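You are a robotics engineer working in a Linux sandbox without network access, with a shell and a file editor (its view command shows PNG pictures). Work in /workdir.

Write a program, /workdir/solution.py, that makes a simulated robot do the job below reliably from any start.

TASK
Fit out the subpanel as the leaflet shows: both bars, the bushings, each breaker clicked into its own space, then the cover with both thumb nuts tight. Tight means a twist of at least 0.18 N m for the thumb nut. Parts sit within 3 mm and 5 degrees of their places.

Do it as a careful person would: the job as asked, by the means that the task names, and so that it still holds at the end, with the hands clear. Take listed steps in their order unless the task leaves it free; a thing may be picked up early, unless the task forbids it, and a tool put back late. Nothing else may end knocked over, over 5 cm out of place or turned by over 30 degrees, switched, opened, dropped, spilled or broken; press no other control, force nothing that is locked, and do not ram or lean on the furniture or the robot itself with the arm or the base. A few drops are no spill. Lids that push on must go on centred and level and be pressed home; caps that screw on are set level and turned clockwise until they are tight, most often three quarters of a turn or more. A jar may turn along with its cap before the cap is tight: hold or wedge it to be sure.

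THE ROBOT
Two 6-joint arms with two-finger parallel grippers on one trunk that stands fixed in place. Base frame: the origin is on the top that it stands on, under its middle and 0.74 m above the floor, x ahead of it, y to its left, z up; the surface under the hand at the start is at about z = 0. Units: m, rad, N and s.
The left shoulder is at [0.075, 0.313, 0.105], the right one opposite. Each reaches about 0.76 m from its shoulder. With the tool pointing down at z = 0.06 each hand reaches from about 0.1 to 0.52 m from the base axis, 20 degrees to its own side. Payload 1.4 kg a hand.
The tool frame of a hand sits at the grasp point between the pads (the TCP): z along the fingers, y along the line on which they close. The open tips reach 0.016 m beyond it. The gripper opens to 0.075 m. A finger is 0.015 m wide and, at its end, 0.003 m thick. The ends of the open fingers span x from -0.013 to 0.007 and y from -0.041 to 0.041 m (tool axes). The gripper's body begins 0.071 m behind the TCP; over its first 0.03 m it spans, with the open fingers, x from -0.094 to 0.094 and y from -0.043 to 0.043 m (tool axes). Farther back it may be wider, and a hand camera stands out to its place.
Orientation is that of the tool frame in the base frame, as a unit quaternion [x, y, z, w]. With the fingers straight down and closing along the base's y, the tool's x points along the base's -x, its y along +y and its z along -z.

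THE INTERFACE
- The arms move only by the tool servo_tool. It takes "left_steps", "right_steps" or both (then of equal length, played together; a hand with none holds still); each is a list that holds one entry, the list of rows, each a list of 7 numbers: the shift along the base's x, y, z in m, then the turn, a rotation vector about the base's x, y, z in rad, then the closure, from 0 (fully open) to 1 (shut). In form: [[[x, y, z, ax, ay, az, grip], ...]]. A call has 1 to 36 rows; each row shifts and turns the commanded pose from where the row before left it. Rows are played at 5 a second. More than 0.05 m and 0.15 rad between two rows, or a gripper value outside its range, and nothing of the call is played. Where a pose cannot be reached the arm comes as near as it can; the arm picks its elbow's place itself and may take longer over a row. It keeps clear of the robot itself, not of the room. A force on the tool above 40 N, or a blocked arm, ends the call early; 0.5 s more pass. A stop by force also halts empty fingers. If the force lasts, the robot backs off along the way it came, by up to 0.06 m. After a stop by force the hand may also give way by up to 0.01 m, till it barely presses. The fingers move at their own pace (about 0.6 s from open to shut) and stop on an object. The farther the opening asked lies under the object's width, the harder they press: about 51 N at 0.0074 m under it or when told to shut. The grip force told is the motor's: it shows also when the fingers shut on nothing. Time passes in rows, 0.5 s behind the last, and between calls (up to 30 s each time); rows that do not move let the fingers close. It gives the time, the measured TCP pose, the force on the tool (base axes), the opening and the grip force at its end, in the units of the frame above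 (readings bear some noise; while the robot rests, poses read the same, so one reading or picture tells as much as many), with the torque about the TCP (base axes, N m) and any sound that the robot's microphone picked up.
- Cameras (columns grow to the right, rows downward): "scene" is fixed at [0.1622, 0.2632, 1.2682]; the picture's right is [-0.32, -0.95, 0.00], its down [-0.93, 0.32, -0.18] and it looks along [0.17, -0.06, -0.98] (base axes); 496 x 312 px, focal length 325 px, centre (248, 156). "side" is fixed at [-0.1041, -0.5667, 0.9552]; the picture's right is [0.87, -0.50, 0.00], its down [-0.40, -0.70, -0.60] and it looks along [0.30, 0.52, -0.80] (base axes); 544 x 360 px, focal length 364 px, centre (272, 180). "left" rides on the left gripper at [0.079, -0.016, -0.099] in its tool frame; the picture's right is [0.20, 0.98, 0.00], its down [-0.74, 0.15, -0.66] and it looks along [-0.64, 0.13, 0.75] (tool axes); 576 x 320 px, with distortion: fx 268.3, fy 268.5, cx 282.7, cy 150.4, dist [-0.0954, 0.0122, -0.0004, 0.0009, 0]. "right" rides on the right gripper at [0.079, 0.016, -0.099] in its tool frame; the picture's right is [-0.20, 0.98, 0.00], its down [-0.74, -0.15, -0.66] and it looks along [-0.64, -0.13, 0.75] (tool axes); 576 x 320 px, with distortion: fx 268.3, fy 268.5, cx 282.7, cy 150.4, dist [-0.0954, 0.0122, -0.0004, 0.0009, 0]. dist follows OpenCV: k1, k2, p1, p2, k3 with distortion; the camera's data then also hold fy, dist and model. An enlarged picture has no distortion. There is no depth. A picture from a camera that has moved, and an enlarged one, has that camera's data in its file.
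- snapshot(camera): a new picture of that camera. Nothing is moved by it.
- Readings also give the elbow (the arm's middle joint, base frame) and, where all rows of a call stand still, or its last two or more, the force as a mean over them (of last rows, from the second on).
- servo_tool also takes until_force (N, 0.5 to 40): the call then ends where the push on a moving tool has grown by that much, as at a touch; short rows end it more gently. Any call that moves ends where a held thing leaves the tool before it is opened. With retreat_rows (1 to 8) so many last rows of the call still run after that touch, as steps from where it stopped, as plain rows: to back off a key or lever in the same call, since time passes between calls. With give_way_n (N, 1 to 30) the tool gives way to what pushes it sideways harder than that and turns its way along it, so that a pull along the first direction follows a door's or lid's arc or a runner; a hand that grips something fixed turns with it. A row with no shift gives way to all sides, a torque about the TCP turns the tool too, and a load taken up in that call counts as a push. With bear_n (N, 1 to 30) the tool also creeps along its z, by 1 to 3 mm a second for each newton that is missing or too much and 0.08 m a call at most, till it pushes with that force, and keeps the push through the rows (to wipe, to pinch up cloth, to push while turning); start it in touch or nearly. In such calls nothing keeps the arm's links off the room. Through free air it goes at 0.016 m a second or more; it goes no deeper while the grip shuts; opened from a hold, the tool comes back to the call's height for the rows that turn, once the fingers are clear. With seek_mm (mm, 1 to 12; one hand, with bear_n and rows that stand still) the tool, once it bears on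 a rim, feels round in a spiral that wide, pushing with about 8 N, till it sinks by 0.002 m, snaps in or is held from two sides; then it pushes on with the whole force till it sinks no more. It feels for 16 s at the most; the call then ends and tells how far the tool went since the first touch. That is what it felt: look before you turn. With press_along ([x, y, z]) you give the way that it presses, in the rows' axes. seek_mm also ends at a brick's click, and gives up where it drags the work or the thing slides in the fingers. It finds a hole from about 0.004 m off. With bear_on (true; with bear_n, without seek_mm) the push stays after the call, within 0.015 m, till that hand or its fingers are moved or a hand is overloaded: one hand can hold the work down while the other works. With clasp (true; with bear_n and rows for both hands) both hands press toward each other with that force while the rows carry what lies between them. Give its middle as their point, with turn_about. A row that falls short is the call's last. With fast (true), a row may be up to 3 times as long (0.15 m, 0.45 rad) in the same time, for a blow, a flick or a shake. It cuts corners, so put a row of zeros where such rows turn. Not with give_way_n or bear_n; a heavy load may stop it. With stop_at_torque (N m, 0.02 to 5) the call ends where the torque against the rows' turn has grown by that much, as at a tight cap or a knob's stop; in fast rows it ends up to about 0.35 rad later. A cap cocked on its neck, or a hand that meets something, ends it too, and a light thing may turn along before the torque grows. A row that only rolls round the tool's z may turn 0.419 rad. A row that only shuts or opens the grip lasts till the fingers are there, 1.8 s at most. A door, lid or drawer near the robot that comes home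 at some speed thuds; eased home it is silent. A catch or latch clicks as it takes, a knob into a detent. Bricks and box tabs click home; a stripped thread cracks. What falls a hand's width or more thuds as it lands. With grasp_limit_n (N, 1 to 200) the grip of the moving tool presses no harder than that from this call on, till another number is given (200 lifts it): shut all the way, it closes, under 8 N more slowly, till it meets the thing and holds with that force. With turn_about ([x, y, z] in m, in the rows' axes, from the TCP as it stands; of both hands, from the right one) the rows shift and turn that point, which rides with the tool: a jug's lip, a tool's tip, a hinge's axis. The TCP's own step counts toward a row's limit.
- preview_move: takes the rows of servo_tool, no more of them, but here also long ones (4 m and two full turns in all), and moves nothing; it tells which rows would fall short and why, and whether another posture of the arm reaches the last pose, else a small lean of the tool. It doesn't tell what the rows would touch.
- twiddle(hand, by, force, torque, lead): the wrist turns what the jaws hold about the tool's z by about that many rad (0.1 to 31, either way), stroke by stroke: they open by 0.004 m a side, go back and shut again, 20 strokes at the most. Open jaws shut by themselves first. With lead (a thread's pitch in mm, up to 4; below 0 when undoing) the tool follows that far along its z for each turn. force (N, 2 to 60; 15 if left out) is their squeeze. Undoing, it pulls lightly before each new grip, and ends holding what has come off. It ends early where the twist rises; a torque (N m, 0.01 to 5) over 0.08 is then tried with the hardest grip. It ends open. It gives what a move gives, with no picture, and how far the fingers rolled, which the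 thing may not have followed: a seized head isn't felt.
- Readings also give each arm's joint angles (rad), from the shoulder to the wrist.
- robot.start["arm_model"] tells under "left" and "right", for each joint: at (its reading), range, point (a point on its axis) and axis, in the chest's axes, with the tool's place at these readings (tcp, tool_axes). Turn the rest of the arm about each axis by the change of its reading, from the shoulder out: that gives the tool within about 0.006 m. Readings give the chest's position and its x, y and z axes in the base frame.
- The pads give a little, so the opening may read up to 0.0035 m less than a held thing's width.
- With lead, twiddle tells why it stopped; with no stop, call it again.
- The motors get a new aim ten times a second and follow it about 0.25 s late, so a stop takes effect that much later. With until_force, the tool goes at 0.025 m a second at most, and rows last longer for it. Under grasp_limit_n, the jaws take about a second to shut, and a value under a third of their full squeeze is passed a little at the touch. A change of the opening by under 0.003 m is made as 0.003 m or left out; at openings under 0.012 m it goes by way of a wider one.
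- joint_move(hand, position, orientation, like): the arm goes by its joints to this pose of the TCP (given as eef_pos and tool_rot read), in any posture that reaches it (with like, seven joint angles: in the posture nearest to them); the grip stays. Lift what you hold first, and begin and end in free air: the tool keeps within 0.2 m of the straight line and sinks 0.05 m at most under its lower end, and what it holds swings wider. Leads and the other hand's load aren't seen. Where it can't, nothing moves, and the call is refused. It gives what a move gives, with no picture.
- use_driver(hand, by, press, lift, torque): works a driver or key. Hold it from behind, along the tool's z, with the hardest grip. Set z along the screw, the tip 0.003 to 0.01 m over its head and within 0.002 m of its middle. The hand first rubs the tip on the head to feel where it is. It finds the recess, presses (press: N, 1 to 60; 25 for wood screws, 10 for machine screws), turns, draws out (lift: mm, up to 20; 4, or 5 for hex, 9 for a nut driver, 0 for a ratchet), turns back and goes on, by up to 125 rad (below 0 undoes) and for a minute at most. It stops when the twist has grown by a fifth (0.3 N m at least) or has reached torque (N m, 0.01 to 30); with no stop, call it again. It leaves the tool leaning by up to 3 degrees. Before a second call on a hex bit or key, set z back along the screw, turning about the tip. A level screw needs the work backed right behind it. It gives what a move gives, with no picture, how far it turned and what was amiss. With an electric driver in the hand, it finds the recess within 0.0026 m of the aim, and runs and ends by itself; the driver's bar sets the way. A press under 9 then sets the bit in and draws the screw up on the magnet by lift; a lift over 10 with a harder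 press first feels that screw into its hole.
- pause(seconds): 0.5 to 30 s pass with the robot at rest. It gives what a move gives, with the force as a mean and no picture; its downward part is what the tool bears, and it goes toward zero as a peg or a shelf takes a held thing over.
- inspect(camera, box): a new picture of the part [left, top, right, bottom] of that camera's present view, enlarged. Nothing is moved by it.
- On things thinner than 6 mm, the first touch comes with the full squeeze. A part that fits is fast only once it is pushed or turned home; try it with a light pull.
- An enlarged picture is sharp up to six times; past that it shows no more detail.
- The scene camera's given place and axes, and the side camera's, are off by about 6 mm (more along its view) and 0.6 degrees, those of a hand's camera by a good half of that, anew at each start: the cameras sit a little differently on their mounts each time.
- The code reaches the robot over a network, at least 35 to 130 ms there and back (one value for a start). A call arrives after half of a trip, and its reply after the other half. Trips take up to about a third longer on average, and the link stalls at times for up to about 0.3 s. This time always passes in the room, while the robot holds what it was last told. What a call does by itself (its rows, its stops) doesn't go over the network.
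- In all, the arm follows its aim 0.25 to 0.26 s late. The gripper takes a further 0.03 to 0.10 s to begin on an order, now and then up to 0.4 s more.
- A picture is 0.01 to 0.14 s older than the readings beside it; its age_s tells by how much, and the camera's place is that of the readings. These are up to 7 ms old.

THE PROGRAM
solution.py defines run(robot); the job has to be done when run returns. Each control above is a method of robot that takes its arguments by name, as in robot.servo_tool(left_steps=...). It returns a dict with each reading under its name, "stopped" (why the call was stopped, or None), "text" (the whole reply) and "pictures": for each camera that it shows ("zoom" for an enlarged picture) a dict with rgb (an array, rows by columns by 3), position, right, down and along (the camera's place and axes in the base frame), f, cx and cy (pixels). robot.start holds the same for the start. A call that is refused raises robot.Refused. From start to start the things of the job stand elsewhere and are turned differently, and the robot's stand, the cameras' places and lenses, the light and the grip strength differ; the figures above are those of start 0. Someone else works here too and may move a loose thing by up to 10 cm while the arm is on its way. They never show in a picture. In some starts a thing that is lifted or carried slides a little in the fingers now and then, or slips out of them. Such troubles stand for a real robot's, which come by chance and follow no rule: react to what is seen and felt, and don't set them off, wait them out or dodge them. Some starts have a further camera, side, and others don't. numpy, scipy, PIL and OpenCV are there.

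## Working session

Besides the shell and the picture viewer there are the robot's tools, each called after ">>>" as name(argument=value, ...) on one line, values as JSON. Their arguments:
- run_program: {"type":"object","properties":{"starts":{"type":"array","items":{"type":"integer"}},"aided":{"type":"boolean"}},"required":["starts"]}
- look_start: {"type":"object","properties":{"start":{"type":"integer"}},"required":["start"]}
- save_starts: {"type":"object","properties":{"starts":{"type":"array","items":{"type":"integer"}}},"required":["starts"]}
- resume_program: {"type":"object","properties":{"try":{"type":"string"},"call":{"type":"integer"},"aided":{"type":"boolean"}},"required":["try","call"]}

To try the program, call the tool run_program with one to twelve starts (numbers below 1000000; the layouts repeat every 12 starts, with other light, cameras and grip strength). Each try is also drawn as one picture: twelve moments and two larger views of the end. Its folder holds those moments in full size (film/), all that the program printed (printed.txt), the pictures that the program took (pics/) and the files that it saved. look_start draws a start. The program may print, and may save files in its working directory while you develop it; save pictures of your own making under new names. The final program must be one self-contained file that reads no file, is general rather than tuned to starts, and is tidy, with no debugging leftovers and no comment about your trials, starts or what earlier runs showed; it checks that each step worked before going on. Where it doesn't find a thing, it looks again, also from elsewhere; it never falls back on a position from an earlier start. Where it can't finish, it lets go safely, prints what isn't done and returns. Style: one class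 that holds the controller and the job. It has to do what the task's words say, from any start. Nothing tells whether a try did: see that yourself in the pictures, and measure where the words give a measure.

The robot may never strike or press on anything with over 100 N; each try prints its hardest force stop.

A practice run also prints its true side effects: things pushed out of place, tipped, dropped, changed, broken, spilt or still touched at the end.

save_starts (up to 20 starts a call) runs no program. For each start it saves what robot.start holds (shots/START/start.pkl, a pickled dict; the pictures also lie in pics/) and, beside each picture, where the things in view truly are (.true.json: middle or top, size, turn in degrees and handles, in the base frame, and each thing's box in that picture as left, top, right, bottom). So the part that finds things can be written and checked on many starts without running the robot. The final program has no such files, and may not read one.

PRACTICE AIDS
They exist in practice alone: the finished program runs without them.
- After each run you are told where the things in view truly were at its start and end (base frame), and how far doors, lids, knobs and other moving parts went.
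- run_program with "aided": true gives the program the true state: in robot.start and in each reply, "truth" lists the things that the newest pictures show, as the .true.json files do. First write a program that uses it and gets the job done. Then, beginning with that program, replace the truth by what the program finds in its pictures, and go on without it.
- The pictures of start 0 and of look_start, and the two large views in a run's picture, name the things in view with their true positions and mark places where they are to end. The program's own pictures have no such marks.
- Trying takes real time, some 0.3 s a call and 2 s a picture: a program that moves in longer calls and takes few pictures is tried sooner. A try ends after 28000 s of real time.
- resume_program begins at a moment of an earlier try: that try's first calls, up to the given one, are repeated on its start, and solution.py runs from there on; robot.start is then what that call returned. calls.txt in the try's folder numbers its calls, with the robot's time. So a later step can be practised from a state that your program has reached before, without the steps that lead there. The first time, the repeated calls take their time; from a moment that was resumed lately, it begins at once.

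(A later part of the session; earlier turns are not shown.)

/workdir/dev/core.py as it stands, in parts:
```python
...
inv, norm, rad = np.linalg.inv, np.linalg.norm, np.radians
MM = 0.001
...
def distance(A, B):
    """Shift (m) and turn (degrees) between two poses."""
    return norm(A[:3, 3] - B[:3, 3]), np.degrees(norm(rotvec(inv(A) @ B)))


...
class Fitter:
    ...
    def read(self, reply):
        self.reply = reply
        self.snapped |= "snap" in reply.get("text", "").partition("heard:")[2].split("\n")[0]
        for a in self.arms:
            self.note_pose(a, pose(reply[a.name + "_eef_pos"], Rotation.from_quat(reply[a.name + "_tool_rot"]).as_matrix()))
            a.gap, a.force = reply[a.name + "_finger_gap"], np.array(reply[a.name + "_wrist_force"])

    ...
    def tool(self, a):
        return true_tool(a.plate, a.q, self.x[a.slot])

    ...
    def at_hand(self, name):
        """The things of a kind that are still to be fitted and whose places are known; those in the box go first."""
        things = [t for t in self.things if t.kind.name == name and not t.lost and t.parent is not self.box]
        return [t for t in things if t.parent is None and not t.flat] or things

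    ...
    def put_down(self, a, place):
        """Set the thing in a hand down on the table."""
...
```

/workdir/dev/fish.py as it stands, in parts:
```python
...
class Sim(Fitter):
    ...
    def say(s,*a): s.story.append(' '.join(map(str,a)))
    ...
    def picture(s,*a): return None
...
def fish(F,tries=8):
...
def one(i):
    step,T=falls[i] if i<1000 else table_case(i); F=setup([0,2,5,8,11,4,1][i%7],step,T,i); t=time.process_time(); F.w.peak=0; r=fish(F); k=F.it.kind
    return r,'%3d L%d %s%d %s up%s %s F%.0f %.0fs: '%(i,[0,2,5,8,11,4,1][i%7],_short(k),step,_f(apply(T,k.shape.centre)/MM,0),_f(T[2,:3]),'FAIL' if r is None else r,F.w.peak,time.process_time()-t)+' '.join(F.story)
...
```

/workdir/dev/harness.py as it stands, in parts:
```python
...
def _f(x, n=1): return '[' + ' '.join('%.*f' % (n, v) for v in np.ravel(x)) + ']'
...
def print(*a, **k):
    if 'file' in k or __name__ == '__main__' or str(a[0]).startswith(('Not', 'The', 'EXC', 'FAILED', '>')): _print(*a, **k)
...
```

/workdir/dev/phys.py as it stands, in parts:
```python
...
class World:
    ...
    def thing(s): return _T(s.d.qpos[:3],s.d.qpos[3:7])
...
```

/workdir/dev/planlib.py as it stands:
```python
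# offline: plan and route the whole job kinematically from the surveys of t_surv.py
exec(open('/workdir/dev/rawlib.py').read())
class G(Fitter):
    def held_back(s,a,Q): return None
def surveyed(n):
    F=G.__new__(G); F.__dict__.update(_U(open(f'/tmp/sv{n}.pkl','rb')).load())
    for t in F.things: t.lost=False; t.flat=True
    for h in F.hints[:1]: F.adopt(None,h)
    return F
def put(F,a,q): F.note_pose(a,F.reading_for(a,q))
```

```bash
cd /workdir; cat dev/fish.py; cat dev/fs.sh; cat dev/mk.py
```

```text
exec(open('/workdir/dev/phys.py').read())
class Sim(Fitter):
    NOISE=1.0
    def held_back(s,a,Q): return None
    def say(s,*a): s.story.append(' '.join(map(str,a)))
    def sync(s,a):
        s.note_pose(a,s.w.tool()); a.gap=s.w.gap(); a.force=-s.w.force
    def play(s,a,poses,origin=None,until_force=40,bear_n=0,**o):
        if s.active is not a: s.active=a; s.w.teleport(a.read,a.gap)
        s.w.d.ctrl[:]=a.opening/2; D=np.eye(4) if origin is None else s.w.aim@inv(origin); stop=None
        if origin is None: s.w.aim=a.read
        for T in poses:
            if s.w.run(0.2,shifted(D@T,-bear_n/3000*UP),40 if bear_n else until_force): stop='force'; break
        s.w.run(0.6 if abs(a.opening-a.gap)>0.002 else 0.15); s.sync(a); return stop
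    def travel(s,a,goal,opening=None,alone=False,onward=()):
        if not alone: b=s.other(a); s.note_pose(b,forward(b.base,s.parking(b)))
        if opening is not None and not a.held: a.opening=a.gap=opening
        way=s.route(a,goal,a.gap,onward)
        pk=s.w.peak
        if a.held:
            for T in forward(a.base,way)[2::3]: s.w.run(0.06,T); s.w.peak=pk
            s.w.run(0.3,forward(a.base,goal)); s.w.run(0.2); s.sync(a); s.w.peak=pk
        else: s.active=a; s.w.teleport(forward(a.base,goal),a.gap); s.sync(a)
    def picture(s,*a): return None
    def tell_from_twins(s,v,t): return False
    def seen(s):
        t=s.it; T=s.w.thing(); T=about(apply(T,t.kind.shape.centre),s.NOISE*s.luck.normal(size=6)*np.r_[0.001,0.001,0.0012,[rad(2)]*3]*(0.3 if t.parent else 1))@T
        t.flat=t.parent is None and s.on_table(t.kind,s.w.thing()); t.T=inv(s.frame(t.parent))@(settled(t.kind,T) if t.flat else T); t.lost=False
    def look(s,a,first=()): a is not s.scene and a.held or s.seen()
    def observe(s,v,t): s.seen()
    def look_at_load(s,a,v=None):
        if not s.holds(a): raise RuntimeError('left the fingers')
        before=a.held.T; s.seen(); d=distance(before,a.held.T); s.worst=max(s.worst,d[1]); d[1]>12 and s.say('turned%.0f'%d[1])
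    def plan(s,*a,**k):
        if time.process_time()-s.t0>LIM: raise TimeoutError
        return super().plan(*a,**k)
    def take(s,a,t,g):
        s.say('take%d%s'%(g.axis,'o'*g.odd)+('/%.1f'%g.cost)*g.odd); return super().take(a,t,g)
    def drag(s,t):
        r=super().drag(t); s.say('drag' if r else 'nodrag'); return r
    def aim_anew(s,a): a.astray=False
def setup(layout,step,T,seed=0):
    F=Sim.__new__(Sim); F.__dict__.update(_U(open(f'/tmp/sv{layout}.pkl','rb')).load()); F.rng=np.random.default_rng(seed); F.luck=np.random.default_rng(seed); F.story=[]; F.t0=time.process_time(); F.active=None; F.worst=0; F.robot=_R(); F.banned=[]; F.busy=True
    F.x[:]=0
    for t in F.things: t.flat=True
    for a in F.arms: a.base=a.plate; a.astray=False; a.q=None; F.note_pose(a,forward(a.plate,F.parking(a)))
    F.box.T=pose(F.box.T[:3,3]*[1,1,0]); S=steps(); k=KINDS[S[step][0]]
    for n,seats in S[:step+1]:
        t=next((t for t in F.loose() if t.kind.name==n),None) or F.adopt(None,NS(kind=KINDS[n],T=np.eye(4))); t.lost=False; t.seat=seats[0]; F.hand_over(t,F.box,F.box.T@seats[0],spread(*[1]*6))
    F.it=t; F.hand_over(t,None,F.box.T@T,spread(*[1]*6)); F.w=World(scene(step,F.box.T),k,F.box.T@T); F.w.teleport(pose([0,0,1]),OPEN); F.w.run(0.3); F.seen(); F.seats=S[step][1]
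    return F
def fish(F,tries=8):
    for n in range(tries):
        try:
            if n: F.recover(); F.seen()
            a,seat=F.fetch(F.it.kind.name,F.seats); return n
        except TimeoutError: break
        except RuntimeError as e:
            F.say('!'+str(e).replace('the ','').replace(F.it.kind.name,'')[:22].strip().replace(' ','_'))
            if len(F.story)>3 and len(set(F.story[-4::2]))==1 and 'no_way' in F.story[-1] and 'no_way' in F.story[-3]: break
LIM=int(os.environ.get('LIM',60))
BR=[i for i in range(240) if 5<=i%20<19]; BU=[i for i in range(240) if 2<=i%20<5]; BA=[i for i in range(240) if i%20<2]
falls=pickle.load(open('/workdir/dev/falls.pkl','rb'))
def table_case(i):
    rng=np.random.default_rng(i); step=[0,2,3,13,13,4,1,7][i%8]; k=KINDS[steps()[step][0]]; F=setup([0,2,5,8,11,4,1][i%7],step,mm(z=3000),i); sp,_=F.free_spots(F.it); sp=sp[norm(sp-F.box.T[:3,3],axis=1)<0.4]
    return step,inv(F.box.T)@shifted(rz(rng.uniform(0,360))@k.rests[rng.integers(1,len(k.rests))],sp[rng.integers(len(sp))]+MM*UP)
def one(i):
    step,T=falls[i] if i<1000 else table_case(i); F=setup([0,2,5,8,11,4,1][i%7],step,T,i); t=time.process_time(); F.w.peak=0; r=fish(F); k=F.it.kind
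    return r,'%3d L%d %s%d %s up%s %s F%.0f %.0fs: '%(i,[0,2,5,8,11,4,1][i%7],_short(k),step,_f(apply(T,k.shape.centre)/MM,0),_f(T[2,:3]),'FAIL' if r is None else r,F.w.peak,time.process_time()-t)+' '.join(F.story)
if sys.argv[0].endswith('fish.py'):
    from multiprocessing import Pool
    ids=eval(sys.argv[1]); R=Pool(2).map(one,ids,1); open('/tmp/fish.txt','w').write('\n'.join(l for r,l in R)+'\n')
    print('failed',sum(r is None for r,l in R),'of',len(R),'retries',sum(r or 0 for r,l in R),[i for i,(r,l) in zip(ids,R) if r is None])
grep "${1:-.}" /tmp/fish.txt | sed 's/nodrag !no_way_was_found_to_fe/NOWAY/g; s/!fingers_did_not_close/!miss/g; s/![a-z]*_hand_was_held_up:*/!held/g; s/![a-z]*_arm_finds_no_cle[a]*/!route/g; s/take/t/g; s/-0\.0/0/g; s/0\.0/0/g' | cut -c1-${W:-130}
import sys,glob
def core(): return ''.join(open(f).read() for f in sorted(glob.glob('/workdir/src/[a-z]_*.py')))
if __name__=='__main__':
    src=core(); open('/workdir/dev/core.py','w').write(src)
    if len(sys.argv)>1:
        open('/workdir/solution.py','w').write(src+('' if sys.argv[1]=='final' else '\n\nimport sys; sys.path.insert(0,"/workdir/dev")\n'+''.join(open(f'/workdir/dev/{a}.py').read() for a in sys.argv[1:])))
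```

```bash
cd /workdir; cat dev/phys.py; cat src/e_body.py | sed -n 120,310p
```

```text
exec(open('/workdir/dev/rawlib.py').read())
import mujoco, copy
def _q(T): q=Rotation.from_matrix(T[:3,:3]).as_quat(); return np.r_[q[3],q[:3]]
def _s(x): return ' '.join('%.6f'%v for v in np.ravel(x))
def _T(p,q): return pose(np.array(p),Rotation.from_quat(np.r_[q[1:],q[0]]).as_matrix())
PMASS={'breaker':0.12,'bar':0.1,'bushing':0.015,'nut':0.04,'cover':0.5}
class World:
    def __init__(s,fixed,k,T,hand=True):
        A=[]
        def geoms(solids,extra=''):
            o=''
            for p in solids: A.append('<mesh name="m%d" vertex="%s"/>'%(len(A),_s(p))); o+='<geom type="mesh" mesh="m%d" %s/>'%(len(A)-1,extra)
            return o
        W=''.join(geoms([apply(P,x) for x in kk.shape.solids]) for kk,P in fixed)
        sol=k.shape.solids[:1] if k.family=='bar' else k.shape.solids
        from scipy.spatial import ConvexHull
        dens=PMASS[k.family]*(1.6 if 'orange' in k.name else 1)/sum(ConvexHull(x).volume for x in k.shape.solids)
        W+='<body name="t" pos="%s" quat="%s"><freejoint/>%s</body>'%(_s(T[:3,3]),_s(_q(T)),geoms(k.shape.solids,'density="%f" contype="3" conaffinity="3"'%dens)); E=''
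        if hand:
            W+='<body name="h" pos="0 0 1"><freejoint/><inertial pos="0 0 -0.03" mass="1" diaginertia="0.004 0.004 0.004"/>'+geoms(PALM[:1],'contype="1" conaffinity="0"')
            for side in(-1,1): W+='<body><joint name="f%d" type="slide" axis="0 %d 0" range="0 0.0375" limited="true" damping="60" armature="0.3"/><inertial pos="0 0 0" mass="0.05" diaginertia="1e-4 1e-4 1e-4"/>%s</body>'%(side,side,geoms([finger(side,0,i,i+2) for i in range(len(FINGER)-1)],'contype="1" conaffinity="0" friction="0.9 0.004 0.0001" condim="4"'))
            W+='</body>'; E='<equality><joint joint1="f1" joint2="f-1" solref="0.004 1"/></equality><actuator>'+''.join('<position joint="f%d" kp="8000" forcerange="-45 45" forcelimited="true"/>'%x for x in(-1,1))+'</actuator>'
        s.m=mujoco.MjModel.from_xml_string('<mujoco><option timestep="0.001" integrator="implicitfast" cone="elliptic" impratio="5"/><default><geom friction="0.5 0.002 0.0001" solref="0.005 1" solimp="0.95 0.99 0.001"/></default><asset>%s</asset><worldbody><geom type="plane" size="3 3 1"/>%s</worldbody>%s</mujoco>'%(''.join(A),W,E))
        s.d=mujoco.MjData(s.m); s.hand=hand; s.aim=None; s.k=k; s.peak=0
    def thing(s): return _T(s.d.qpos[:3],s.d.qpos[3:7])
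    def tool(s): return _T(s.d.qpos[7:10],s.d.qpos[10:14])
    def gap(s): return s.d.qpos[14]+s.d.qpos[15]
    def teleport(s,T,opening): s.d.qpos[7:10]=T[:3,3]; s.d.qpos[10:14]=_q(T); s.d.qpos[14:16]=opening/2; s.d.qvel[6:]=0; s.d.ctrl[:]=opening/2; s.aim=T; s.force=np.zeros(3)
    def run(s,secs,to=None,limit=1e9):
        n=int(secs/0.005); A=s.aim
        for i in range(n):
            if s.hand and s.aim is not None:
                if to is not None and i%4==0: s.aim=between(A,to,min(1,(i+4)/n))
                T=s.tool(); f=3000*(s.aim[:3,3]-T[:3,3]); s.force=f; s.peak=max(s.peak,norm(f))
                R=s.aim[:3,:3]@T[:3,:3].T; tq=40*np.array([R[2,1]-R[1,2],R[0,2]-R[2,0],R[1,0]-R[0,1]])/2
                s.d.qfrc_applied[6:9]=f+[0,0,1.1*9.81]; s.d.qfrc_applied[9:12]=T[:3,:3].T@tq; s.m.dof_damping[6:9]=120; s.m.dof_damping[9:12]=1.0
                if norm(f)>limit: s.aim=shifted(T,f/norm(f)*0.001); return True
            mujoco.mj_step(s.m,s.d,5)
def scene(step,box):
    S=steps(); return [(KINDS['box'],box)]+[(KINDS[n],box@seats[0]@mm(z=-THREAD*(n=='nut'))) for n,seats in S[:step]]
if __name__=='__main__' and sys.argv[0].endswith('phys.py'):
    rng=np.random.default_rng(0); out=[]; S=steps()
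    while len(out)<240:
        step=[0,1,2,3,4,5,6,7,8,9,10,11,5,6,7,8,9,10,11,13][len(out)%20]; k=KINDS[S[step][0]]; seat=S[step][1][0]
        if rng.random()<0.6: T=about(seat[:3,3],np.r_[rng.normal(size=2)*0.035,0,rng.normal(size=3)*[0.2,0.2,0.4]])@seat
        else: T=shifted(about(np.zeros(3),np.r_[0,0,0,rng.normal(size=3)*0.3])@rz(rng.uniform(0,360))@k.rests[rng.choice([0,*k.usual])],np.r_[rng.uniform(-1,1,2)*[0.09,0.14],0])
        T=shifted(T,(rng.uniform(0.07,0.12)+0.02*(step==13)-apply(T,k.shape.corners)[:,2].min())*UP)
        w=World(scene(step,np.eye(4)),k,T,False); w.d.qvel[:2]=rng.normal(size=2)*0.08; w.d.qvel[3:6]=rng.normal(size=3)*1.5; w.run(2.0)
        c=apply(w.thing(),k.shape.centre)
        if abs(c[0])<0.1 and abs(c[1])<0.15 and norm(w.d.qvel[:3])<0.01: out.append((step,w.thing()))
    pickle.dump(out,open('/workdir/dev/falls.pkl','wb'))
        low, high = corners.min(0), corners.max(0)
        i = np.flatnonzero(flat[:, 2] < high[2] + reach)
        i = i[(np.maximum(low[:2] - flat[i, :2], flat[i, :2] - high[:2]) < reach[i, None]).all(1)]
        if len(i):
            out[i] = from_solids(s.solids, s.hulls, apply(inv(T), flat[i]), reach[i]) - need[i] - extra
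    return out.reshape(points.shape[:2]).min(1)


FOOT = shape([(block(-38, 38, -102, 102, 0, 8), "dark")], step=50, patch=50)
POLE = [(np.array([-0.02, 0, 0]), np.array([-0.02, 0, 0.03]), 0.064), (np.array([-0.02, 0, 0]), np.array([-0.2, 0, 0.6]), 0.04)]
TRUNK = [tube(*capsule) for capsule in POLE]

# The robot's own idea of its body, which it never lets overlap: frame (0: the arm's plate), ends and radius (mm).
GUARDED = [(1, (11, 0, 117), (24, 0, 106), 51), (2, (14, 0, 30), (-33, 0, 252), 45), (3, (0, -34, 10), (-20, 34, 20), 62)]
GUARDED_POLE = [(0, (22, 0, 18), (0, 0, 74), 46), (0, (35, 0, 0), (-177, 0, 600), 28)]
GUARDED_ARM = [(4, (20, 0, 9), (-56, 0, 76), 34), (3, (-30, 0, 100), (0, 0, 252), 28)]


def guarded_hand(hand):
    """First come the parts that move with the fingers, as they stand when these are wide open."""
    fingers = [bar for s in (-1, 1) for bar in ((7, (2, s * 38, 7), (3, s * 52, -61), -1), (7, (-11, s * 36, 6), (-84, s * 61, -64), -4))]
    return fingers + [(7, (-84, s * 50, -68), (-3, s * 51, -65), 6) for s in (-1, 1)] \
        + [(7, (78, 18 if hand == "right" else -18, -113), (-44, 0, -112), 8), (7, (-44, 0, -90), (-44, 0, -177), 20)]


def placed(bars, frames):
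    """Capsules in the base frame."""
    return [(*np.moveaxis(apply(frames[i], np.array([a, b]) * MM), -2, 0), radius * MM) for i, a, b, radius in bars]


def from_guard(hand, gaps, frames, theirs):
    """How far an arm stays from where the robot would hold it back, by its frames and the other arm's as they read."""
    bars = placed(guarded_hand(hand) + GUARDED_ARM, frames)
    points = np.stack([a + t * (b - a) for a, b, _ in bars for t in np.linspace(0, 1, 5)], 1)
    points[:, :20] += np.repeat([1, -1], 10)[:, None] * (frames[7][:, :3, 1] * (OPEN - np.asarray(gaps))[..., None] / 2)[:, None]
    radii, n = np.repeat([radius for *_, radius in bars], 5), -5 * len(GUARDED_ARM)
    feet = np.min([norm(np.maximum(np.abs(points - plate[:3, 3] - 0.031 * UP) - [0.028, 0.096, 0.018], 0), axis=-1)
                   for plate in (frames[0], theirs[0])], 0) - 0.021
    others = from_capsules(points, placed(GUARDED, theirs) + placed(GUARDED_POLE, [np.eye(4)]))
    return np.minimum((from_capsules(points[:, :n], placed(GUARDED[:2], frames)) - radii[:n]).min(1),
                      (np.minimum(feet, others) - radii).min(1))


def as_room(leeway):
    """The guard is only known to some millimetres, and coming up against it does no harm."""
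    return np.maximum(0.4 * (leeway + 4 * MM), leeway - 8 * MM)


def way_out(T):
    """The shift, one unit high, by which open fingers come off a thing: upward along their pads."""
    up = UP - T[..., 2:3, 1] * T[..., :3, 1]
    return up / np.maximum(up[..., 2:], 0.5)


# ---------------------------------------------------------------- ways to hold things

OPEN, SPARE = 0.075, 10 * MM


def grasps_of(s, axis, width, aim, depth, limits, rolls, towards=2, cost=0.0, steepest=-1):
    """Grasps (tool poses in a thing's frame) that close along one of its axes, rolled about that axis.

    Unrolled, the fingers come down the axis named by towards. Their tips lie some depth beyond the aim and
    within the limits (mm). Grasps rolled no more than steepest also serve to fit the thing into its place.
    """
    closing, found = np.eye(3)[axis], []
    tip, opened = np.array([(-7, 0, 16), (5, 0, 16)]) * MM, finger_points(width * MM + SPARE, 2 * MM)
    for roll in rolls:
        for y in (closing, -closing):
            z = rot(closing * rad(roll)) @ -np.eye(3)[towards]
            G = pose(np.zeros(3), np.c_[np.cross(y, z), y, z])
            G = shifted(G, np.array(aim) * MM - apply(G, np.array([-2.5, 0, 16 - depth]) * MM))
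            low, high = np.array(limits[0]) * MM - apply(G, tip).min(0), np.array(limits[1]) * MM - apply(G, tip).max(0)
            G = shifted(G, np.where(low > high, (low + high) / 2, np.clip(0, low, high)))
            for lift in np.arange(0, 4, 0.5):
                if from_solids(s.solids, s.hulls, apply(mm(z=lift) @ G, opened), 0.01).min() > 3.2 * MM:
                    G = mm(z=lift) @ G
                    found.append(NS(G=G, pick=G, width=width * MM, opening=width * MM + SPARE, axis=axis, odd=False,
                                    cost=cost + 0.08 * lift, fitting=(roll / 50) ** 2 if abs(roll) <= steepest else np.inf))
                    break
    return found


def ways_to_hold(k):
    s, upright, around = k.shape, range(-60, 61, 10), range(-180, 180, 20)
    half, both_ways = s.corners[:, 1].max() / MM, [*upright, 135, 180, 225]
    if k.family == "breaker":
        sides = [roll for roll in range(-180, 180, 15) if abs(abs(roll) - 90) <= 45]
        return (grasps_of(s, 0, 40, (0, 0, 55), 6, [(0, 3.5 - half, 49.5), (0, half - 3.5, 70)], range(-120, 121, 6), steepest=18)
                + grasps_of(s, 1, 2 * half, (0, 0, 36), 4, [(-34, 0, 3), (34, 0, 44)], range(-120, 121, 20), cost=0.1)
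                + [g for x in (-29, 29) for g in grasps_of(s, 2, 46, (x, 0, 23), 6, [(-36, 3.5 - half, 23), (36, half - 3.5, 23)],
                                                          sides, towards=0, cost=0.5)])
    if k.family == "bar":
        return (grasps_of(s, 1, 14, (0, 0, 7.5), 5, [(-40, 0, 3), (40, 0, 12)], both_ways, steepest=30)
                + grasps_of(s, 2, 15, (0, 0, 7.5), 4, [(-40, -4, 7.5), (40, 4, 7.5)], range(-180, 180, 15), towards=1, cost=0.3))
    if k.family == "bushing":
        return (grasps_of(s, 1, 16, (0, 0, 13), 7, [(-13, 0, 4), (13, 0, 22)], sorted({*upright, *around}), steepest=40)
                + grasps_of(s, 0, 32, (0, 0, 20), 4, [(0, -5, 14), (0, 5, 23)], range(-180, 180, 5), cost=0.3, steepest=50))
    if k.family == "nut":
        one = grasps_of(s, 1, 25.4, (0, 0, 8), 4, [(-9, 0, 4), (9, 0, 11)], sorted({*upright, *around}), steepest=0)
        for g in one:
            g.G[:2, 3] *= np.isinf(g.fitting)
        return [NS(**{**vars(g), "G": rz(yaw) @ g.G, "pick": rz(yaw) @ g.G}) for yaw in range(0, 180, 30) for g in one]
    return grasps_of(s, 0, 8, (-14, 0, 13), 8, [(-14, -25, 5.5), (-14, 25, 20)], upright, steepest=30)


def grips_of(k):
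    """The blocks of a thing that fingers can close on: axis, and least and greatest x, y and z (mm)."""
    half = k.shape.corners[:, 1].max() / MM
    return {"breaker": [(0, (-20, -half, 46), (20, half, 60)), (1, (-37, -half, 0), (37, half, 46)),
                        (2, (20, -half, 0), (37, half, 46)), (2, (-37, -half, 0), (-20, half, 46)),
                        (2, (-20, -half, 0), (2, half, 60))],
            "bar": [(axis, (-45, -7, 0), (45, 7, 15)) for axis in (1, 2)],
            "bushing": [(axis, (-16, -8, 0), (16, 8, 26)) for axis in range(3)],
            "nut": [(1, (-6, -12.7, 3), (6, 12.7, 15)), (2, (-9, -9, 0), (9, 9, 15))],
            "cover": [(0, (-18, -30, 2), (-10, 30, 22))]}[k.family]


def axes_of(y, z):
    """Poses at the origin, by their y and z axes."""
    T = np.tile(np.eye(4), (len(y), 1, 1))
    T[:, :3, :3] = np.stack([np.cross(y, z), y, z], -1)
    return T


def touches(k, place, draws):
    """Ways to set fingertips on the top of a thing, in the form of grasps, from rows of numbers between -1 and 1.

    A row tells where on the top, how the tool leans and is turned, and whether the shut tips or one open finger touch.
    """
    s, found = k.shape, []
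    top = apply(place, s.spot[s.facing @ place[2, :3] > 0.5])
    top = top[top[:, 2] > top[:, 2].max() - 2 * MM]
    for mode, (opening, sides) in enumerate(((OPEN, (-1,)), (0.0, (-1, 1)), (OPEN, (1,)))):
        rows = draws[np.digitize(draws[:, 5], (-0.33, 0.33)) == mode]
        wanted = top.mean(0)[:2] + rows[:, :2] * np.ptp(top, axis=0)[:2] / 2
        spots = 0.25 * top.mean(0) + 0.75 * top[norm(wanted[:, None] - top[:, :2], axis=2).argmin(1)]
        tools = turn(0, rows[:, 2]) @ turn(1, rows[:, 3]) @ DOWN @ turn(2, 3.5 * rows[:, 4])
        tips = apply(tools, np.vstack([finger(side, opening, 0, 1) for side in sides]))
        weights = np.exp(-(tips[..., 2:] - tips[..., 2:].min(1, keepdims=True)) / MM)
        tools[:, :3, 3] = spots - (weights * tips).sum(1) / weights.sum(1)
        points = apply(tools, np.vstack([finger(side, opening) for side in (-1, 1)]))
        points[points[..., 2] > top[0, 2] - 1.5 * MM] += UP
        free = clearance([(s, place, 0)], points, np.zeros(points.shape[1]), 0.01) > 6 * MM if len(rows) else []
        costs = 2 * (1 + tools[:, 2, 2]) + norm(spots - top.mean(0), axis=1) / 0.02 + 5 * opening
        found += [NS(G=G, pick=G, opening=opening, cost=cost, draw=row) for G, cost, row in zip(inv(place) @ tools[free], costs[free], rows[free])]
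    return found


def odd_grasps(k, place, draws):
    """Grasps for a thing that lies awkwardly, from rows of numbers between -1 and 1. Askew fingers square it up.

    A row tells where on a face, how the tool leans, how it is skewed, and which block of the thing it closes on.
    """
    found, blocks = [], [(*grip, flip) for grip in grips_of(k) for flip in (-1, 1) if abs(place[2, grip[0]]) < 0.8]
    pad = np.array([(x, 0, z) for z in np.arange(15.3, -12, -1.5) for x in np.arange(4.3, -7 - 0.75 * (16 - z), -2)]) * MM
    fingers = finger_points(1e-6, 3 * MM)
    fingers = fingers[fingers[:, 2] > -0.04]
    for n, (axis, low, high, flip) in enumerate(blocks):
        rows = draws[np.digitize(draws[:, 5], np.linspace(-1, 1, len(blocks) + 1)[1:-1]) == n]
        low, high = np.array(low) * MM, np.array(high) * MM
        width, thin = high[axis] - low[axis], high[axis] - low[axis] < 0.017
        spin = turn(2, rows[:, 6] * np.pi / 2 * (k.family == "nut" and axis == 1))
        z = -(turn(0, rows[:, 2]) @ turn(1, rows[:, 3]))[:, :3, 2]
        y = flip * (turn(2, rows[:, 4] * (0.8 if thin else 0.4)) @ place @ spin)[:, :3, axis]
        y = np.cross(z, np.cross(UP, y))
        G = inv(place @ spin) @ axes_of(y / norm(y, axis=1)[:, None], z)
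        aim = (low + high) / 2 + np.insert(rows[:, :2], axis, 0, 1) * (high - low) / 2
        G[:, :3, 3] = aim - G[:, :3, :3] @ [-0.001, 0, 0.016]
        askew, areas = np.arccos(np.abs(G[:, axis, 1]).clip(0.3, 1)), []
        for side in (-1, 1):
            points = apply(G, pad) + side * G[:, None, :3, 1] * (width / 2 / np.cos(askew))[:, None, None]
            areas.append(3 * np.delete((points > low) & (points < high), axis, -1).all(-1).sum(1))
        area = np.min(areas, 0)
        opening = np.minimum(width / np.cos(askew) + 0.018 * np.tan(askew) + (8 + 3 * rows[:, 7]) * MM, OPEN)
        i = np.flatnonzero((area > 25) & (askew < rad(50 if thin else 35)))
        points = apply(spin[i] @ G[i], fingers + np.sign(fingers) * [0, 0.5, 0] * opening[i, None, None])
        room = clearance([(k.shape, np.eye(4), 0)], points, np.zeros(len(fingers)), 0.01) if len(i) else np.zeros(0)
        cost = 1 + (askew[i] / rad(25 if thin else 15)) ** 2 + 60 / area[i] + 10 * norm(aim[i] - k.shape.centre, axis=1) \
            + 4 * np.exp(-room / (1.2 * MM))
        for j, c in zip(i[room > 1.5 * MM], cost[room > 1.5 * MM]):
            swing = np.cross(G[j, :3, 1], np.eye(3)[axis] * np.sign(G[j, axis, 1])) / np.sinc(askew[j] / np.pi)
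            found.append(NS(G=spin[j] @ about(aim[j], np.r_[0, 0, 0, swing]) @ G[j], pick=spin[j] @ G[j], width=width,
                            opening=opening[j], axis=axis, odd=True, cost=c, fitting=np.inf, draw=rows[j]))
    return found


for each in KINDS.values():
    each.grasps = ways_to_hold(each) if each.name not in ("box", "leaflet", "carton") else []
    skin = np.vstack([each.shape.edge, each.shape.spot])
    each.skin = np.vstack([each.shape.corners[::1 + len(each.shape.corners) // 50], skin[::1 + len(skin) // 110]])
```

```bash
cd /workdir/dev; python3 mk.py; cat t_plan.py; W=220 sh fs.sh
```

```text
exec(open('/workdir/dev/planlib.py').read())
if __name__=='__main__':
  for st in map(int,sys.argv[1:]):
    F=surveyed(st); t1=time.time(); out=[]; tp=0
    for a in F.arms: put(F,a,F.parking(a))
    def go(a,T,gap):
        b=F.other(a); put(F,b,F.parking(b)); a.gap=gap; q=F.over(a,T,HOVER,gap)
        try: F.route(a,q,gap)
        except RuntimeError as e: out.append('NOWAY')
        put(F,a,q); return F.leeway(a,F.nearest(a,T)[None])[0]/MM
    for name,seats in steps():
        goals=[F.box.T@s for s in seats]; opts=F.at_hand(name)
        if not opts: out.append(name+' NONE'); continue
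        s=''.join(w[:2] for w in name.split())+':'
        for _ in range(5):
            t=time.time(); cs=[c for c in(F.plan(th,goals) for th in opts) if c]; tp+=time.time()-t
            if not cs: s+='NOPLAN'+_f(F.place_of(opts[0])[:2,3]/MM,0); F.hand_over(opts[0],F.box,goals[0],spread(*[1]*6)); break
            c=min(cs,key=lambda c:c.cost); th=c.thing; opts=[th]; a=c.arm; g=c.grasp; lean=lambda T:'%.0f'%np.degrees(np.arccos(np.clip(-T[2,2],-1,1)))
            s+='%s%d%s(%s>%s)'%(a.name[0],g.axis,'*%.1f'%g.cost if g.odd else '',lean(th.T@g.pick),lean(c.place@g.G))
            l=go(a,th.T@g.pick,g.opening); F.hand_over(th,a,F.tool(a)@inv(g.G),spread(*[1]*6)); th.grasp=g
            l=min(l,go(a,shifted(c.place,(F.held_short(th.kind,g) if c.final else 0)*UP)@g.G,g.width)); F.hand_over(th,F.box if c.final else None,c.place,spread(*[1]*6)); a.gap=g.opening
            if l<6: s+='*L%.0f'%l
            if c.final: break
        out.append(s)
    print(st,'plan %.0f all %.0f'%(tp,time.time()-t1),' '.join(o for o in out if '*' in o or 'NO' in o),flush=True)
1000 L1 neba0 [-175 -20 10] up[0 0 -1.0] FAIL F12 61s: t1 t1 t1 t1 t1 t1 t1 t1 t1 t1 t1 t1 t1 t1 !did_not_get_into_a_fi t1 t1 t1 t1 t1 t1 t1 t1 t1 t1 t1 t1 t1 t1 !did_not_get_into_a_fi t1 t1 t1 t1 t1 t1 t1 t1 t1 t1 t1 t1
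1001 L0 bu2 [12 -240 14] up[0 0 -1.0] FAIL F11 39s: t1 !miss t1 !miss t1 !miss t1 !miss t1 !miss t0 !miss t0 !miss t0 !miss
1002 L2 bu3 [-126 280 17] up[1.0 0 0] FAIL F11 32s: t1 !miss t1 !miss t0 !miss t0 !miss t1 !miss t0 !miss t0 !miss t1 !miss
1003 L5 nu13 [20 -300 8] up[0 0 -1.0] FAIL F11 26s: t1 !miss t1 !miss t1 !miss t1 !miss t1 !miss t1 !miss t1 !miss t1 !miss
1004 L8 nu13 [-137 -220 14] up[0 1.0 0] FAIL F11 22s: t1 !miss t1 !miss t1 !miss t1 !miss t1 !miss t1 !miss t1 !miss t1 !miss
1005 L11 bu4 [-187 340 14] up[0 0 -1.0] 2 F25 12s: t1 !miss t1 t1 t1 !miss t1
1006 L4 grba1 [193 -0 8] up[0 1.0 0] 1 F12 8s: t2 t1 t1 t1 !route t1
1007 L1 whbr7 [205 -260 38] up[1.0 0 0] 0 F12 8s: t1 t0
1008 L0 neba0 [12 -360 46] up[-1.0 0 0] 0 F12 1s: t1 t1
1009 L2 bu2 [-126 -240 17] up[1.0 0 0] FAIL F11 24s: t1 !miss t1 !miss t1 !miss t1 !miss t0 !miss t0 !miss t1 !miss t1 !miss
1010 L5 bu3 [-140 -80 17] up[1.0 0 0] FAIL F11 28s: t1 !miss t1 !miss t1 !miss t1 !miss t0 !miss t0 !miss t0 !miss t0 !miss
1011 L8 nu13 [183 -320 14] up[0 1.0 0] FAIL F11 23s: t1 !miss t1 !miss t1 !miss t1 !miss t1 !miss t1 !miss t1 !miss t1 !miss
1012 L11 nu13 [-167 -240 14] up[0 1.0 0] FAIL F11 31s: t1 !miss t1 !miss t1 !miss t1 !miss t1 !miss t1 !miss t1 !miss t1 !miss
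1013 L4 bu4 [173 60 17] up[-1.0 0 0] 7 F41 17s: t1 t1 !miss t0 t0 t1 !miss t1 !miss t1 !miss t0 t0 t1 !miss t1 !miss t1 !miss t0
1014 L1 grba1 [-175 -20 46] up[-1.0 0 0] 1 F12 3s: t1 !route t1
1015 L0 whbr7 [-128 320 13] up[0 -1.0 0] 0 F12 14s: t2o/1.4 t0 t0
1016 L2 neba0 [-186 -280 10] up[0 0 -1.0] 0 F12 2s: t1 t1 t1
1017 L5 bu2 [60 180 17] up[-1.0 0 0] FAIL F11 26s: t1 !miss t1 !miss t1 !miss t1 !miss t1 !miss t1 !miss t1 !miss t0 !miss
1018 L8 bu3 [-77 -260 9] up[0 1.0 0] FAIL F11 45s: t1 !miss t1 !miss t0 !miss t0 !miss t0 !miss t1o/1.4 !miss t1o/1.4 !miss t0o/1.4 !miss
1019 L11 nu13 [113 -360 14] up[0 1.0 0] FAIL F11 20s: t1 !miss t1 !miss t1 !miss t1 !miss t1 !miss t1 !miss t1 !miss t1 !miss
1020 L4 nu13 [-67 -300 8] up[0 0 -1.0] FAIL F11 24s: t1 !miss t1 !miss t1 !miss t1 !miss t1 !miss t1 !miss t1 !miss t1 !miss
1021 L1 bu4 [165 180 17] up[-1.0 0 0] 1 F27 7s: t1 t1 !miss t0 t0
1022 L0 grba1 [-108 360 8] up[0 -1.0 0] 0 F12 2s: t2 t1 t1
1023 L2 whbr7 [234 -320 38] up[1.0 0 0] 5 F12 20s: t0 !miss t0 !miss t0 !miss t0 !miss t0 !miss t1 t1 t1 t1 t0
```

```bash
cd /workdir/dev; export OMP_NUM_THREADS=1 OPENBLAS_NUM_THREADS=1
python3 - <<'E'
s=open('fish.py').read()
s=s.replace("    def picture(s,*a): return None\n","    def picture(s,*a): return None\n    def at_hand(s,n): return [s.it]\n    def put_down(s,a,p): s.say('>'+_f(p[2,:3],0).replace(' ','').replace('-0','0')); super().put_down(a,p)\n")
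open('fish.py','w').write(s)
E
python3 fish.py "range(1000,1024)"; W=200 sh fs.sh
```

```text
failed 3 of 24 retries 21 [1000, 1001, 1009]
1000 L1 neba0 [-175 -20 10] up[0 0 -1.0] FAIL F12 60s: t1 >[100] t1 t1 >[00-1] t1 >[-100] t1 t1 >[100] t1 t1 >[00-1] t1 >[-100] t1 t1 >[100] t1 t1 >[00-1] t1 >[-100] !did_not_get_into_a_fi t1 >[100] t
1001 L0 bu2 [12 -240 14] up[0 0 -1.0] FAIL F27 26s: t1 !miss t1 !miss t1 !miss t0 >[010] t0 >[001] t1 !miss t1 !miss t0 >[0-10] t0 >[001] t1 !left_fingers t0 >[001] t1 !miss t0 >[001] t1 !miss
1002 L2 bu3 [-126 280 17] up[1.0 0 0] 0 F11 6s: t1 >[001] t0
1003 L5 nu13 [20 -300 8] up[0 0 -1.0] 0 F11 13s: t1 >[00-1] t1 >[010] t1 >[001] t1
1004 L8 nu13 [-137 -220 14] up[0 1.0 0] 0 F11 4s: t1 >[001] t1
1005 L11 bu4 [-187 340 14] up[0 0 -1.0] 2 F25 12s: t1 !miss t1 >[-100] t1 >[001] t1 !miss t1
1006 L4 grba1 [193 -0 8] up[0 1.0 0] 1 F12 8s: t2 >[100] t1 t1 >[100] t1 >[001] !route >[001] t1
1007 L1 whbr7 [205 -260 38] up[1.0 0 0] 0 F12 1s: t1 >[001] t0
1008 L0 neba0 [12 -360 46] up[-1.0 0 0] 0 F12 1s: t1 >[001] t1
1009 L2 bu2 [-126 -240 17] up[1.0 0 0] FAIL F39 16s: t1 >[001] t1 !miss t1 !miss t0 >[001] t1 !miss t1 !miss t1 !miss t2o/1.4 >[0-10] t0 >[001] t1 !miss t1 !miss t1 !miss
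1010 L5 bu3 [-140 -80 17] up[1.0 0 0] 1 F11 6s: t1o/1.4 >[001] t1 !left_fingers t1
1011 L8 nu13 [183 -320 14] up[0 1.0 0] 0 F11 8s: t1 >[010] t1 >[001] t1
1012 L11 nu13 [-167 -240 14] up[0 1.0 0] 1 F11 13s: t1 turned12 >[001] !route >[001] t1
1013 L4 bu4 [173 60 17] up[-1.0 0 0] 7 F41 17s: t1 >[001] t1 !miss t0 >[010] t0 >[001] t1 !miss t1 !miss t1 !miss t0 >[010] t0 >[001] t1 !miss t1 !miss t1 !miss t0
1014 L1 grba1 [-175 -20 46] up[-1.0 0 0] 1 F12 3s: t1 >[001] !route >[001] t1
1015 L0 whbr7 [-128 320 13] up[0 -1.0 0] 0 F12 4s: t2o/1.4 >[0-10] t0 >[001] t0
1016 L2 neba0 [-186 -280 10] up[0 0 -1.0] 0 F12 2s: t1 >[100] t1 >[001] t1
1017 L5 bu2 [60 180 17] up[-1.0 0 0] 2 F38 13s: t1 !miss t1 >[-100] t1 >[001] t1 !miss t1
1018 L8 bu3 [-77 -260 9] up[0 1.0 0] 5 F36 27s: t0 >[001] t1 !miss t0 >[001] t1 !miss t1 !miss t0 >[0-10] t0 >[001] t1 !left_fingers t2o/1.5 >[010] t0 >[001] t1 !left_fingers t1
1019 L11 nu13 [113 -360 14] up[0 1.0 0] 0 F11 9s: t1 >[010] t1 >[001] t1
1020 L4 nu13 [-67 -300 8] up[0 0 -1.0] 0 F11 10s: t1 >[010] t1 turned16 >[001] t1
1021 L1 bu4 [165 180 17] up[-1.0 0 0] 1 F27 6s: t1 >[001] t1 !miss t0 >[010] t0
1022 L0 grba1 [-108 360 8] up[0 -1.0 0] 0 F12 2s: t2 >[-100] t1 >[001] t1
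1023 L2 whbr7 [234 -320 38] up[1.0 0 0] 0 F12 2s: t1 >[100] t1 >[001] t0
```

```bash
cd /workdir; sed -n 95,217p src/b_shapes.py
```

```text
WALL_X, NOTCHES, NOTCH_SEAT = -93.5, (70.0, 0.0, -70.0), 36.0
POST_X, POST_Y, POST_TOP, THREAD = -35.0, 126.0, 77.0, 5.5
STAND = 10 * MM


def box_shape():
    steel = [block(-95, 95, -145, 145, 0, 3), block(92, 95, -145, 145, 3, RIM), block(-95, -92, -145, 145, 3, 40)]
    cuts = [-145, -82, -58, -12, 12, 58, 82, 145]
    steel += [block(-95, -92, cuts[i], cuts[i + 1], 40, RIM) for i in (0, 2, 4, 6)]
    dark, small = [block(RAIL_X - 44, RAIL_X + 44, -109, 109, 3, RAIL_TOP)], []
    for s in (-1, 1):
        steel.append(block(-92, 92, s * 142, s * 145, 3, RIM))
        lip = [(RAIL_TOP, 37.5), (18, 37.5), (22, 40.5), (22, 44), (RAIL_TOP, 44)]
        dark.append(prism([(z, RAIL_X + s * x) for z, x in lip], -109, 109, 1))
        small.append(block(BAR_X - 7.8, BAR_X + 7.8, s * BAR_Y - 45.8, s * BAR_Y + 45.8, 3, BAR_SEAT))
        small += [prism(ring(BAR_X, s * BAR_Y + y, 2.8), BAR_SEAT, 36) for y in (-32, 32)]
        small += [prism(ring(POST_X, s * POST_Y, 6.5, 16), 3, 61), prism(ring(POST_X, s * POST_Y, 3), 61, POST_TOP)]
    for y in (np.arange(8) - 3.5) * PITCH:
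        small += [block(40, 56, y - 0.9, y + 0.9, RAIL_TOP, 23), block(-4, 8, y - 0.9, y + 0.9, RAIL_TOP, 22)]
    return shape([(s, "any") for s in steel] + [(s, "dark") for s in dark] + [(s, None) for s in small],
                 step=3.0, patch=12.0)


def breaker_shape(colour, poles):
    half = poles * PITCH / 2 - 0.4
    solids = [(block(-37, 37, -half, half, 13, 46), "dark"), (block(-20, 20, 0.1 - half, half - 0.1, 46, 60), colour)]
    middles = (np.arange(poles) - (poles - 1) / 2) * PITCH
    for y in middles:
        solids.append((block(2.7, 10.7, y - 6, y + 6, 60, 69), "dark"))
    for s in (-1, 1):
        foot = [(3.1 + middles[-1], 0), (half - 2, 0), (half, 3), (half, 13), (1.5 + middles[-1], 13), (1.5 + middles[-1], 4)]
        solids.append((prism([(s * y, z) for y, z in foot], -37, 37, 0), "dark"))
    if poles > 1:
        solids.append((block(-37, 37, -11, 11, 0, 13), "dark"))
    return shape(solids, [(prism(ring(-28.5, y, 3.5, 6), 46, 48), None) for y in middles])


def bushing_shape():
    solids = [(block(-11.5, 11.5, -2, 2, 6.5, 26), "red")]
    solids += [(prism([(s * 3.7, 0), (s * 8, 0), (s * 8, 26), (s * 2, 26), (s * 2, 4)], -16, 16, 0), "red") for s in (-1, 1)]
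    return shape(solids, [(prism(ring(14, 0, 6.1, 16), 0, s * 8, 1), "dark") for s in (-1, 1)], step=1.5, patch=3.0)


def bar_shape(colour):
    screws = [(prism(ring(x, 0, 2.9, 8), 15, 17.6), None) for x in range(-20, 21, 10)]
    holes = [(prism(ring(x, 0, 3.6), 0, 15), "dark") for x in (-32, 32)]
    holes += [(prism(ring(7.5, x, 2.2), 0, s * 7, 1), "dark") for x in range(-20, 21, 10) for s in (-1, 1)]
    return shape([(block(-45, 45, -7, 7, 0, 15), colour)] + screws, holes, step=1.5, patch=3.5, mirror=colour == "grey")


def nut_shape():
    return shape([(prism(ring(0, 0, 13, 32), 3, 15), "grey"), (prism(ring(0, 0, 7.8, 20), 0, 3), None)],
                 [(prism(ring(0, 0, radius, 16), 3, end), "dark") for radius, end in ((4.1, 0), (3.3, 15))], step=1.2, patch=2.5, mirror=True)


def cover_shape():
    sheet = [block(-97, 4.5, -147, 147, 0, 2), block(47.6, 97, -147, 147, 0, 2),
             block(4.5, 47.6, 103.7, 147, 0, 2), block(4.5, 47.6, -147, -103.7, 0, 2), block(-18, -10, -30, 30, 2, 22)]
    marks = [(prism(ring(POST_X, s * POST_Y, 4), 0, 2), None) for s in (-1, 1)]
    marks += [(block(-78.6, -44.7, -55, 55, 0, 2), "white"), (block(-63.7, -44.7, -55, 55, 0, 2), "red")]
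    return shape([(s, "grey") for s in sheet], marks, step=3.0, patch=9.0)


def leaflet_shape():
    return shape([(prism([(1, -96), (264, 42), (263, 44), (0, -94)], -210, 210, 1), "any")], step=8.0, patch=22.0)


def carton_shape():
    return shape([(block(-45, 45, -65, 65, 0, 70), "brown")], step=4.0, patch=12.0)


def resting(s, turned):
    """The pose of a shape that lies on the table, turned so, with its middle over the origin."""
    corners = apply(turned, s.corners)
    return shifted(turned, -np.r_[apply(turned, s.centre)[:2], corners[:, 2].min()])


def unrolled(k, T):
    """The same pose; that of a nut on its rim is turned about the nut's axis to match its rest."""
    return T @ turn(2, np.arctan2(-T[2, 0], T[2, 1])) if k.name == "nut" and abs(T[2, 2]) < 0.7 else T


def settled(k, T):
    """The nearest pose in which a thing lies flat on the table."""
    T = unrolled(k, T)
    rest = max(k.rests, key=lambda r: r[2, :3] @ T[2, :3])
    R = T[:3, :3] @ rest[:3, :3].T
    return shifted(turn(2, np.arctan2(R[1, 0] - R[0, 1], R[0, 0] + R[1, 1])) @ rest, apply(T, k.shape.centre) * [1, 1, 0])


def lies_flat(k, T):
    """Whether a pose is that of a thing on the bare table, or of the cover on its stand."""
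    return max(np.divide(distance(unrolled(k, T), settled(k, T)), (0.016, 5) if k.name == "cover" else (0.005, 9))) < 1


def kind(name, s, key, size, rests=(), usual=(0,), symmetry=360, cap=None, twins=()):
    """A sort of thing: its shape, main colour and rough size (mm), the ways it can lie, and turns that hardly show."""
    def yaws(rest, step):
        if name == "box":
            return range(-42, 43, step)
        return range(0, 360 if name == "nut" and abs(rests[rest][2, 2]) < 0.5 else symmetry, step)
    rests, body = [resting(s, turned) for turned in (np.eye(4), *rests)], 7.5 * MM * UP if "bar" in name else s.centre
    if name == "cover":
        rests = [shifted(rests[0], STAND * UP)]
    return NS(name=name, family=name.split()[-1], shape=s, key=key, size=size * MM, symmetry=symmetry, cap=cap,
              rests=rests, usual=usual, yaws=yaws, radius=norm(s.corners - s.centre, axis=1).max(),
              twins=[pose(body) @ turned @ pose(-body) for turned in twins])


SIDES = (rx(90), rx(-90), ry(90), ry(-90), rx(180))
KINDS = {k.name: k for k in [
    kind("box", box_shape(), "dark", 200),
    kind("cover", cover_shape(), "grey", 200, twins=[rz(180)]),
    kind("leaflet", leaflet_shape(), "white", 260),
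    kind("carton", carton_shape(), "brown", 100, symmetry=180),
    *[kind(colour + " breaker", breaker_shape(colour, poles), "dark", 50, SIDES, (1, 2), cap=colour, twins=[rz(180)])
      for colour, poles in (("orange", 2), ("yellow", 1), ("blue", 1), ("white", 1))],
    kind("bushing", bushing_shape(), "red", 22, SIDES, symmetry=180, twins=[rx(180), ry(90), ry(-90)]),
    kind("ground bar", bar_shape("brass"), "brass", 30, SIDES, symmetry=180, twins=[rx(90), rx(180), rx(-90)]),
    kind("neutral bar", bar_shape("grey"), "grey", 30, SIDES, symmetry=180, twins=[rx(90), rx(180), rx(-90)]),
    kind("nut", nut_shape(), "grey", 22, (rx(90), rx(180)), symmetry=1, twins=[rx(180)])]}
MASS = {"cover": 0.5, "breaker": 0.12, "bar": 0.1}
SLAB = shape([(block(-97, 97, -147, 147, 0, 20), "grey")], step=50, patch=50)
```

```bash
cd /workdir/dev; export OMP_NUM_THREADS=1 OPENBLAS_NUM_THREADS=1
cat > /tmp/d1.py <<'E'
exec(open('/workdir/dev/fish.py').read())
_sf=Sim.set_fingers
def sf(s,a,o,**k):
    T0=s.w.thing(); _sf(s,a,o,**k)
    if o==0:
        G=inv(T0)@s.w.tool(); print(' close gap %.1f'%(a.gap/MM),'tcp in thing',_f(G[:3,3]/MM,1),'z',_f(G[:3,2]),'y',_f(G[:3,1]),'up',_f(T0[2,:3]),'moved',_f(distance(T0,s.w.thing())[0]/MM), _f(distance(T0,s.w.thing())[1]),'z',_f(T0[2,3]/MM))
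Sim.set_fingers=sf
print(one(1009)[1])
E
python3 /tmp/d1.py 2>&1 | head -30
```

```text
 close gap 15.4 tcp in thing [9.0 -0.1 16.6] z [-0.9 -0.0 -0.5] y [0.0 -1.0 0.1] up [1.0 0.0 -0.0] moved [6.4] [3.9] z [16.0]
 close gap 3.5 tcp in thing [2.1 0.3 35.0] z [0.2 0.0 -1.0] y [0.0 -1.0 -0.0] up [-0.0 -0.0 1.0] moved [7.0] [2.2] z [-0.0]
 close gap 2.4 tcp in thing [1.4 2.2 30.5] z [0.2 0.0 -1.0] y [-0.1 -1.0 -0.0] up [-0.0 0.0 1.0] moved [9.0] [4.3] z [-0.0]
 close gap 31.4 tcp in thing [0.2 -12.1 26.3] z [-0.0 0.8 -0.6] y [-1.0 0.0 0.0] up [-0.0 -1.0 -0.0] moved [0.4] [1.1] z [8.0]
 close gap 3.1 tcp in thing [-2.5 1.9 30.4] z [-0.2 0.0 -1.0] y [0.0 1.0 0.0] up [0.0 0.0 1.0] moved [8.5] [7.2] z [-0.0]
 close gap 6.8 tcp in thing [-0.1 1.3 30.2] z [-0.2 -0.0 -1.0] y [-0.1 1.0 0.0] up [-0.0 -0.0 1.0] moved [8.7] [10.0] z [-0.0]
 close gap -0.0 tcp in thing [-1.4 0.3 22.7] z [-0.2 0.0 -1.0] y [0.0 1.0 -0.0] up [0.0 -0.0 1.0] moved [11.0] [18.5] z [-0.0]
 close gap 25.0 tcp in thing [-3.6 -12.7 11.1] z [-0.0 1.0 0.0] y [0.0 -0.0 1.0] up [-0.0 -1.0 -0.0] moved [2.2] [0.9] z [8.0]
 close gap 31.4 tcp in thing [1.4 -12.3 24.5] z [0.0 0.9 -0.5] y [-1.0 0.0 -0.0] up [-0.0 -1.0 -0.0] moved [1.5] [0.3] z [8.0]
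 close gap 3.0 tcp in thing [-0.2 2.3 29.7] z [-0.2 0.0 -1.0] y [0.0 1.0 0.0] up [-0.0 0.0 1.0] moved [8.0] [3.5] z [-0.0]
 close gap 6.1 tcp in thing [0.1 0.2 30.4] z [-0.2 -0.0 -1.0] y [-0.0 1.0 -0.0] up [-0.0 0.0 1.0] moved [5.4] [7.6] z [-0.0]
 close gap 6.9 tcp in thing [-1.7 0.5 29.9] z [-0.2 -0.0 -1.0] y [-0.1 1.0 -0.0] up [0.0 0.0 1.0] moved [4.2] [8.1] z [-0.0]
1009 L2 bu2 [-126 -240 17] up[1.0 0.0 0.0] FAIL F39 16s: take1 >[001] take1 !fingers_did_not_close take1 !fingers_did_not_close take0 >[001] take1 !fingers_did_not_close take1 !fingers_did_not_close take1 !fingers_did_not_close take2o/1.4 >[0-10] take0 >[001] take1 !fingers_did_not_close take1 !fingers_did_not_close take1 !fingers_did_not_close
```

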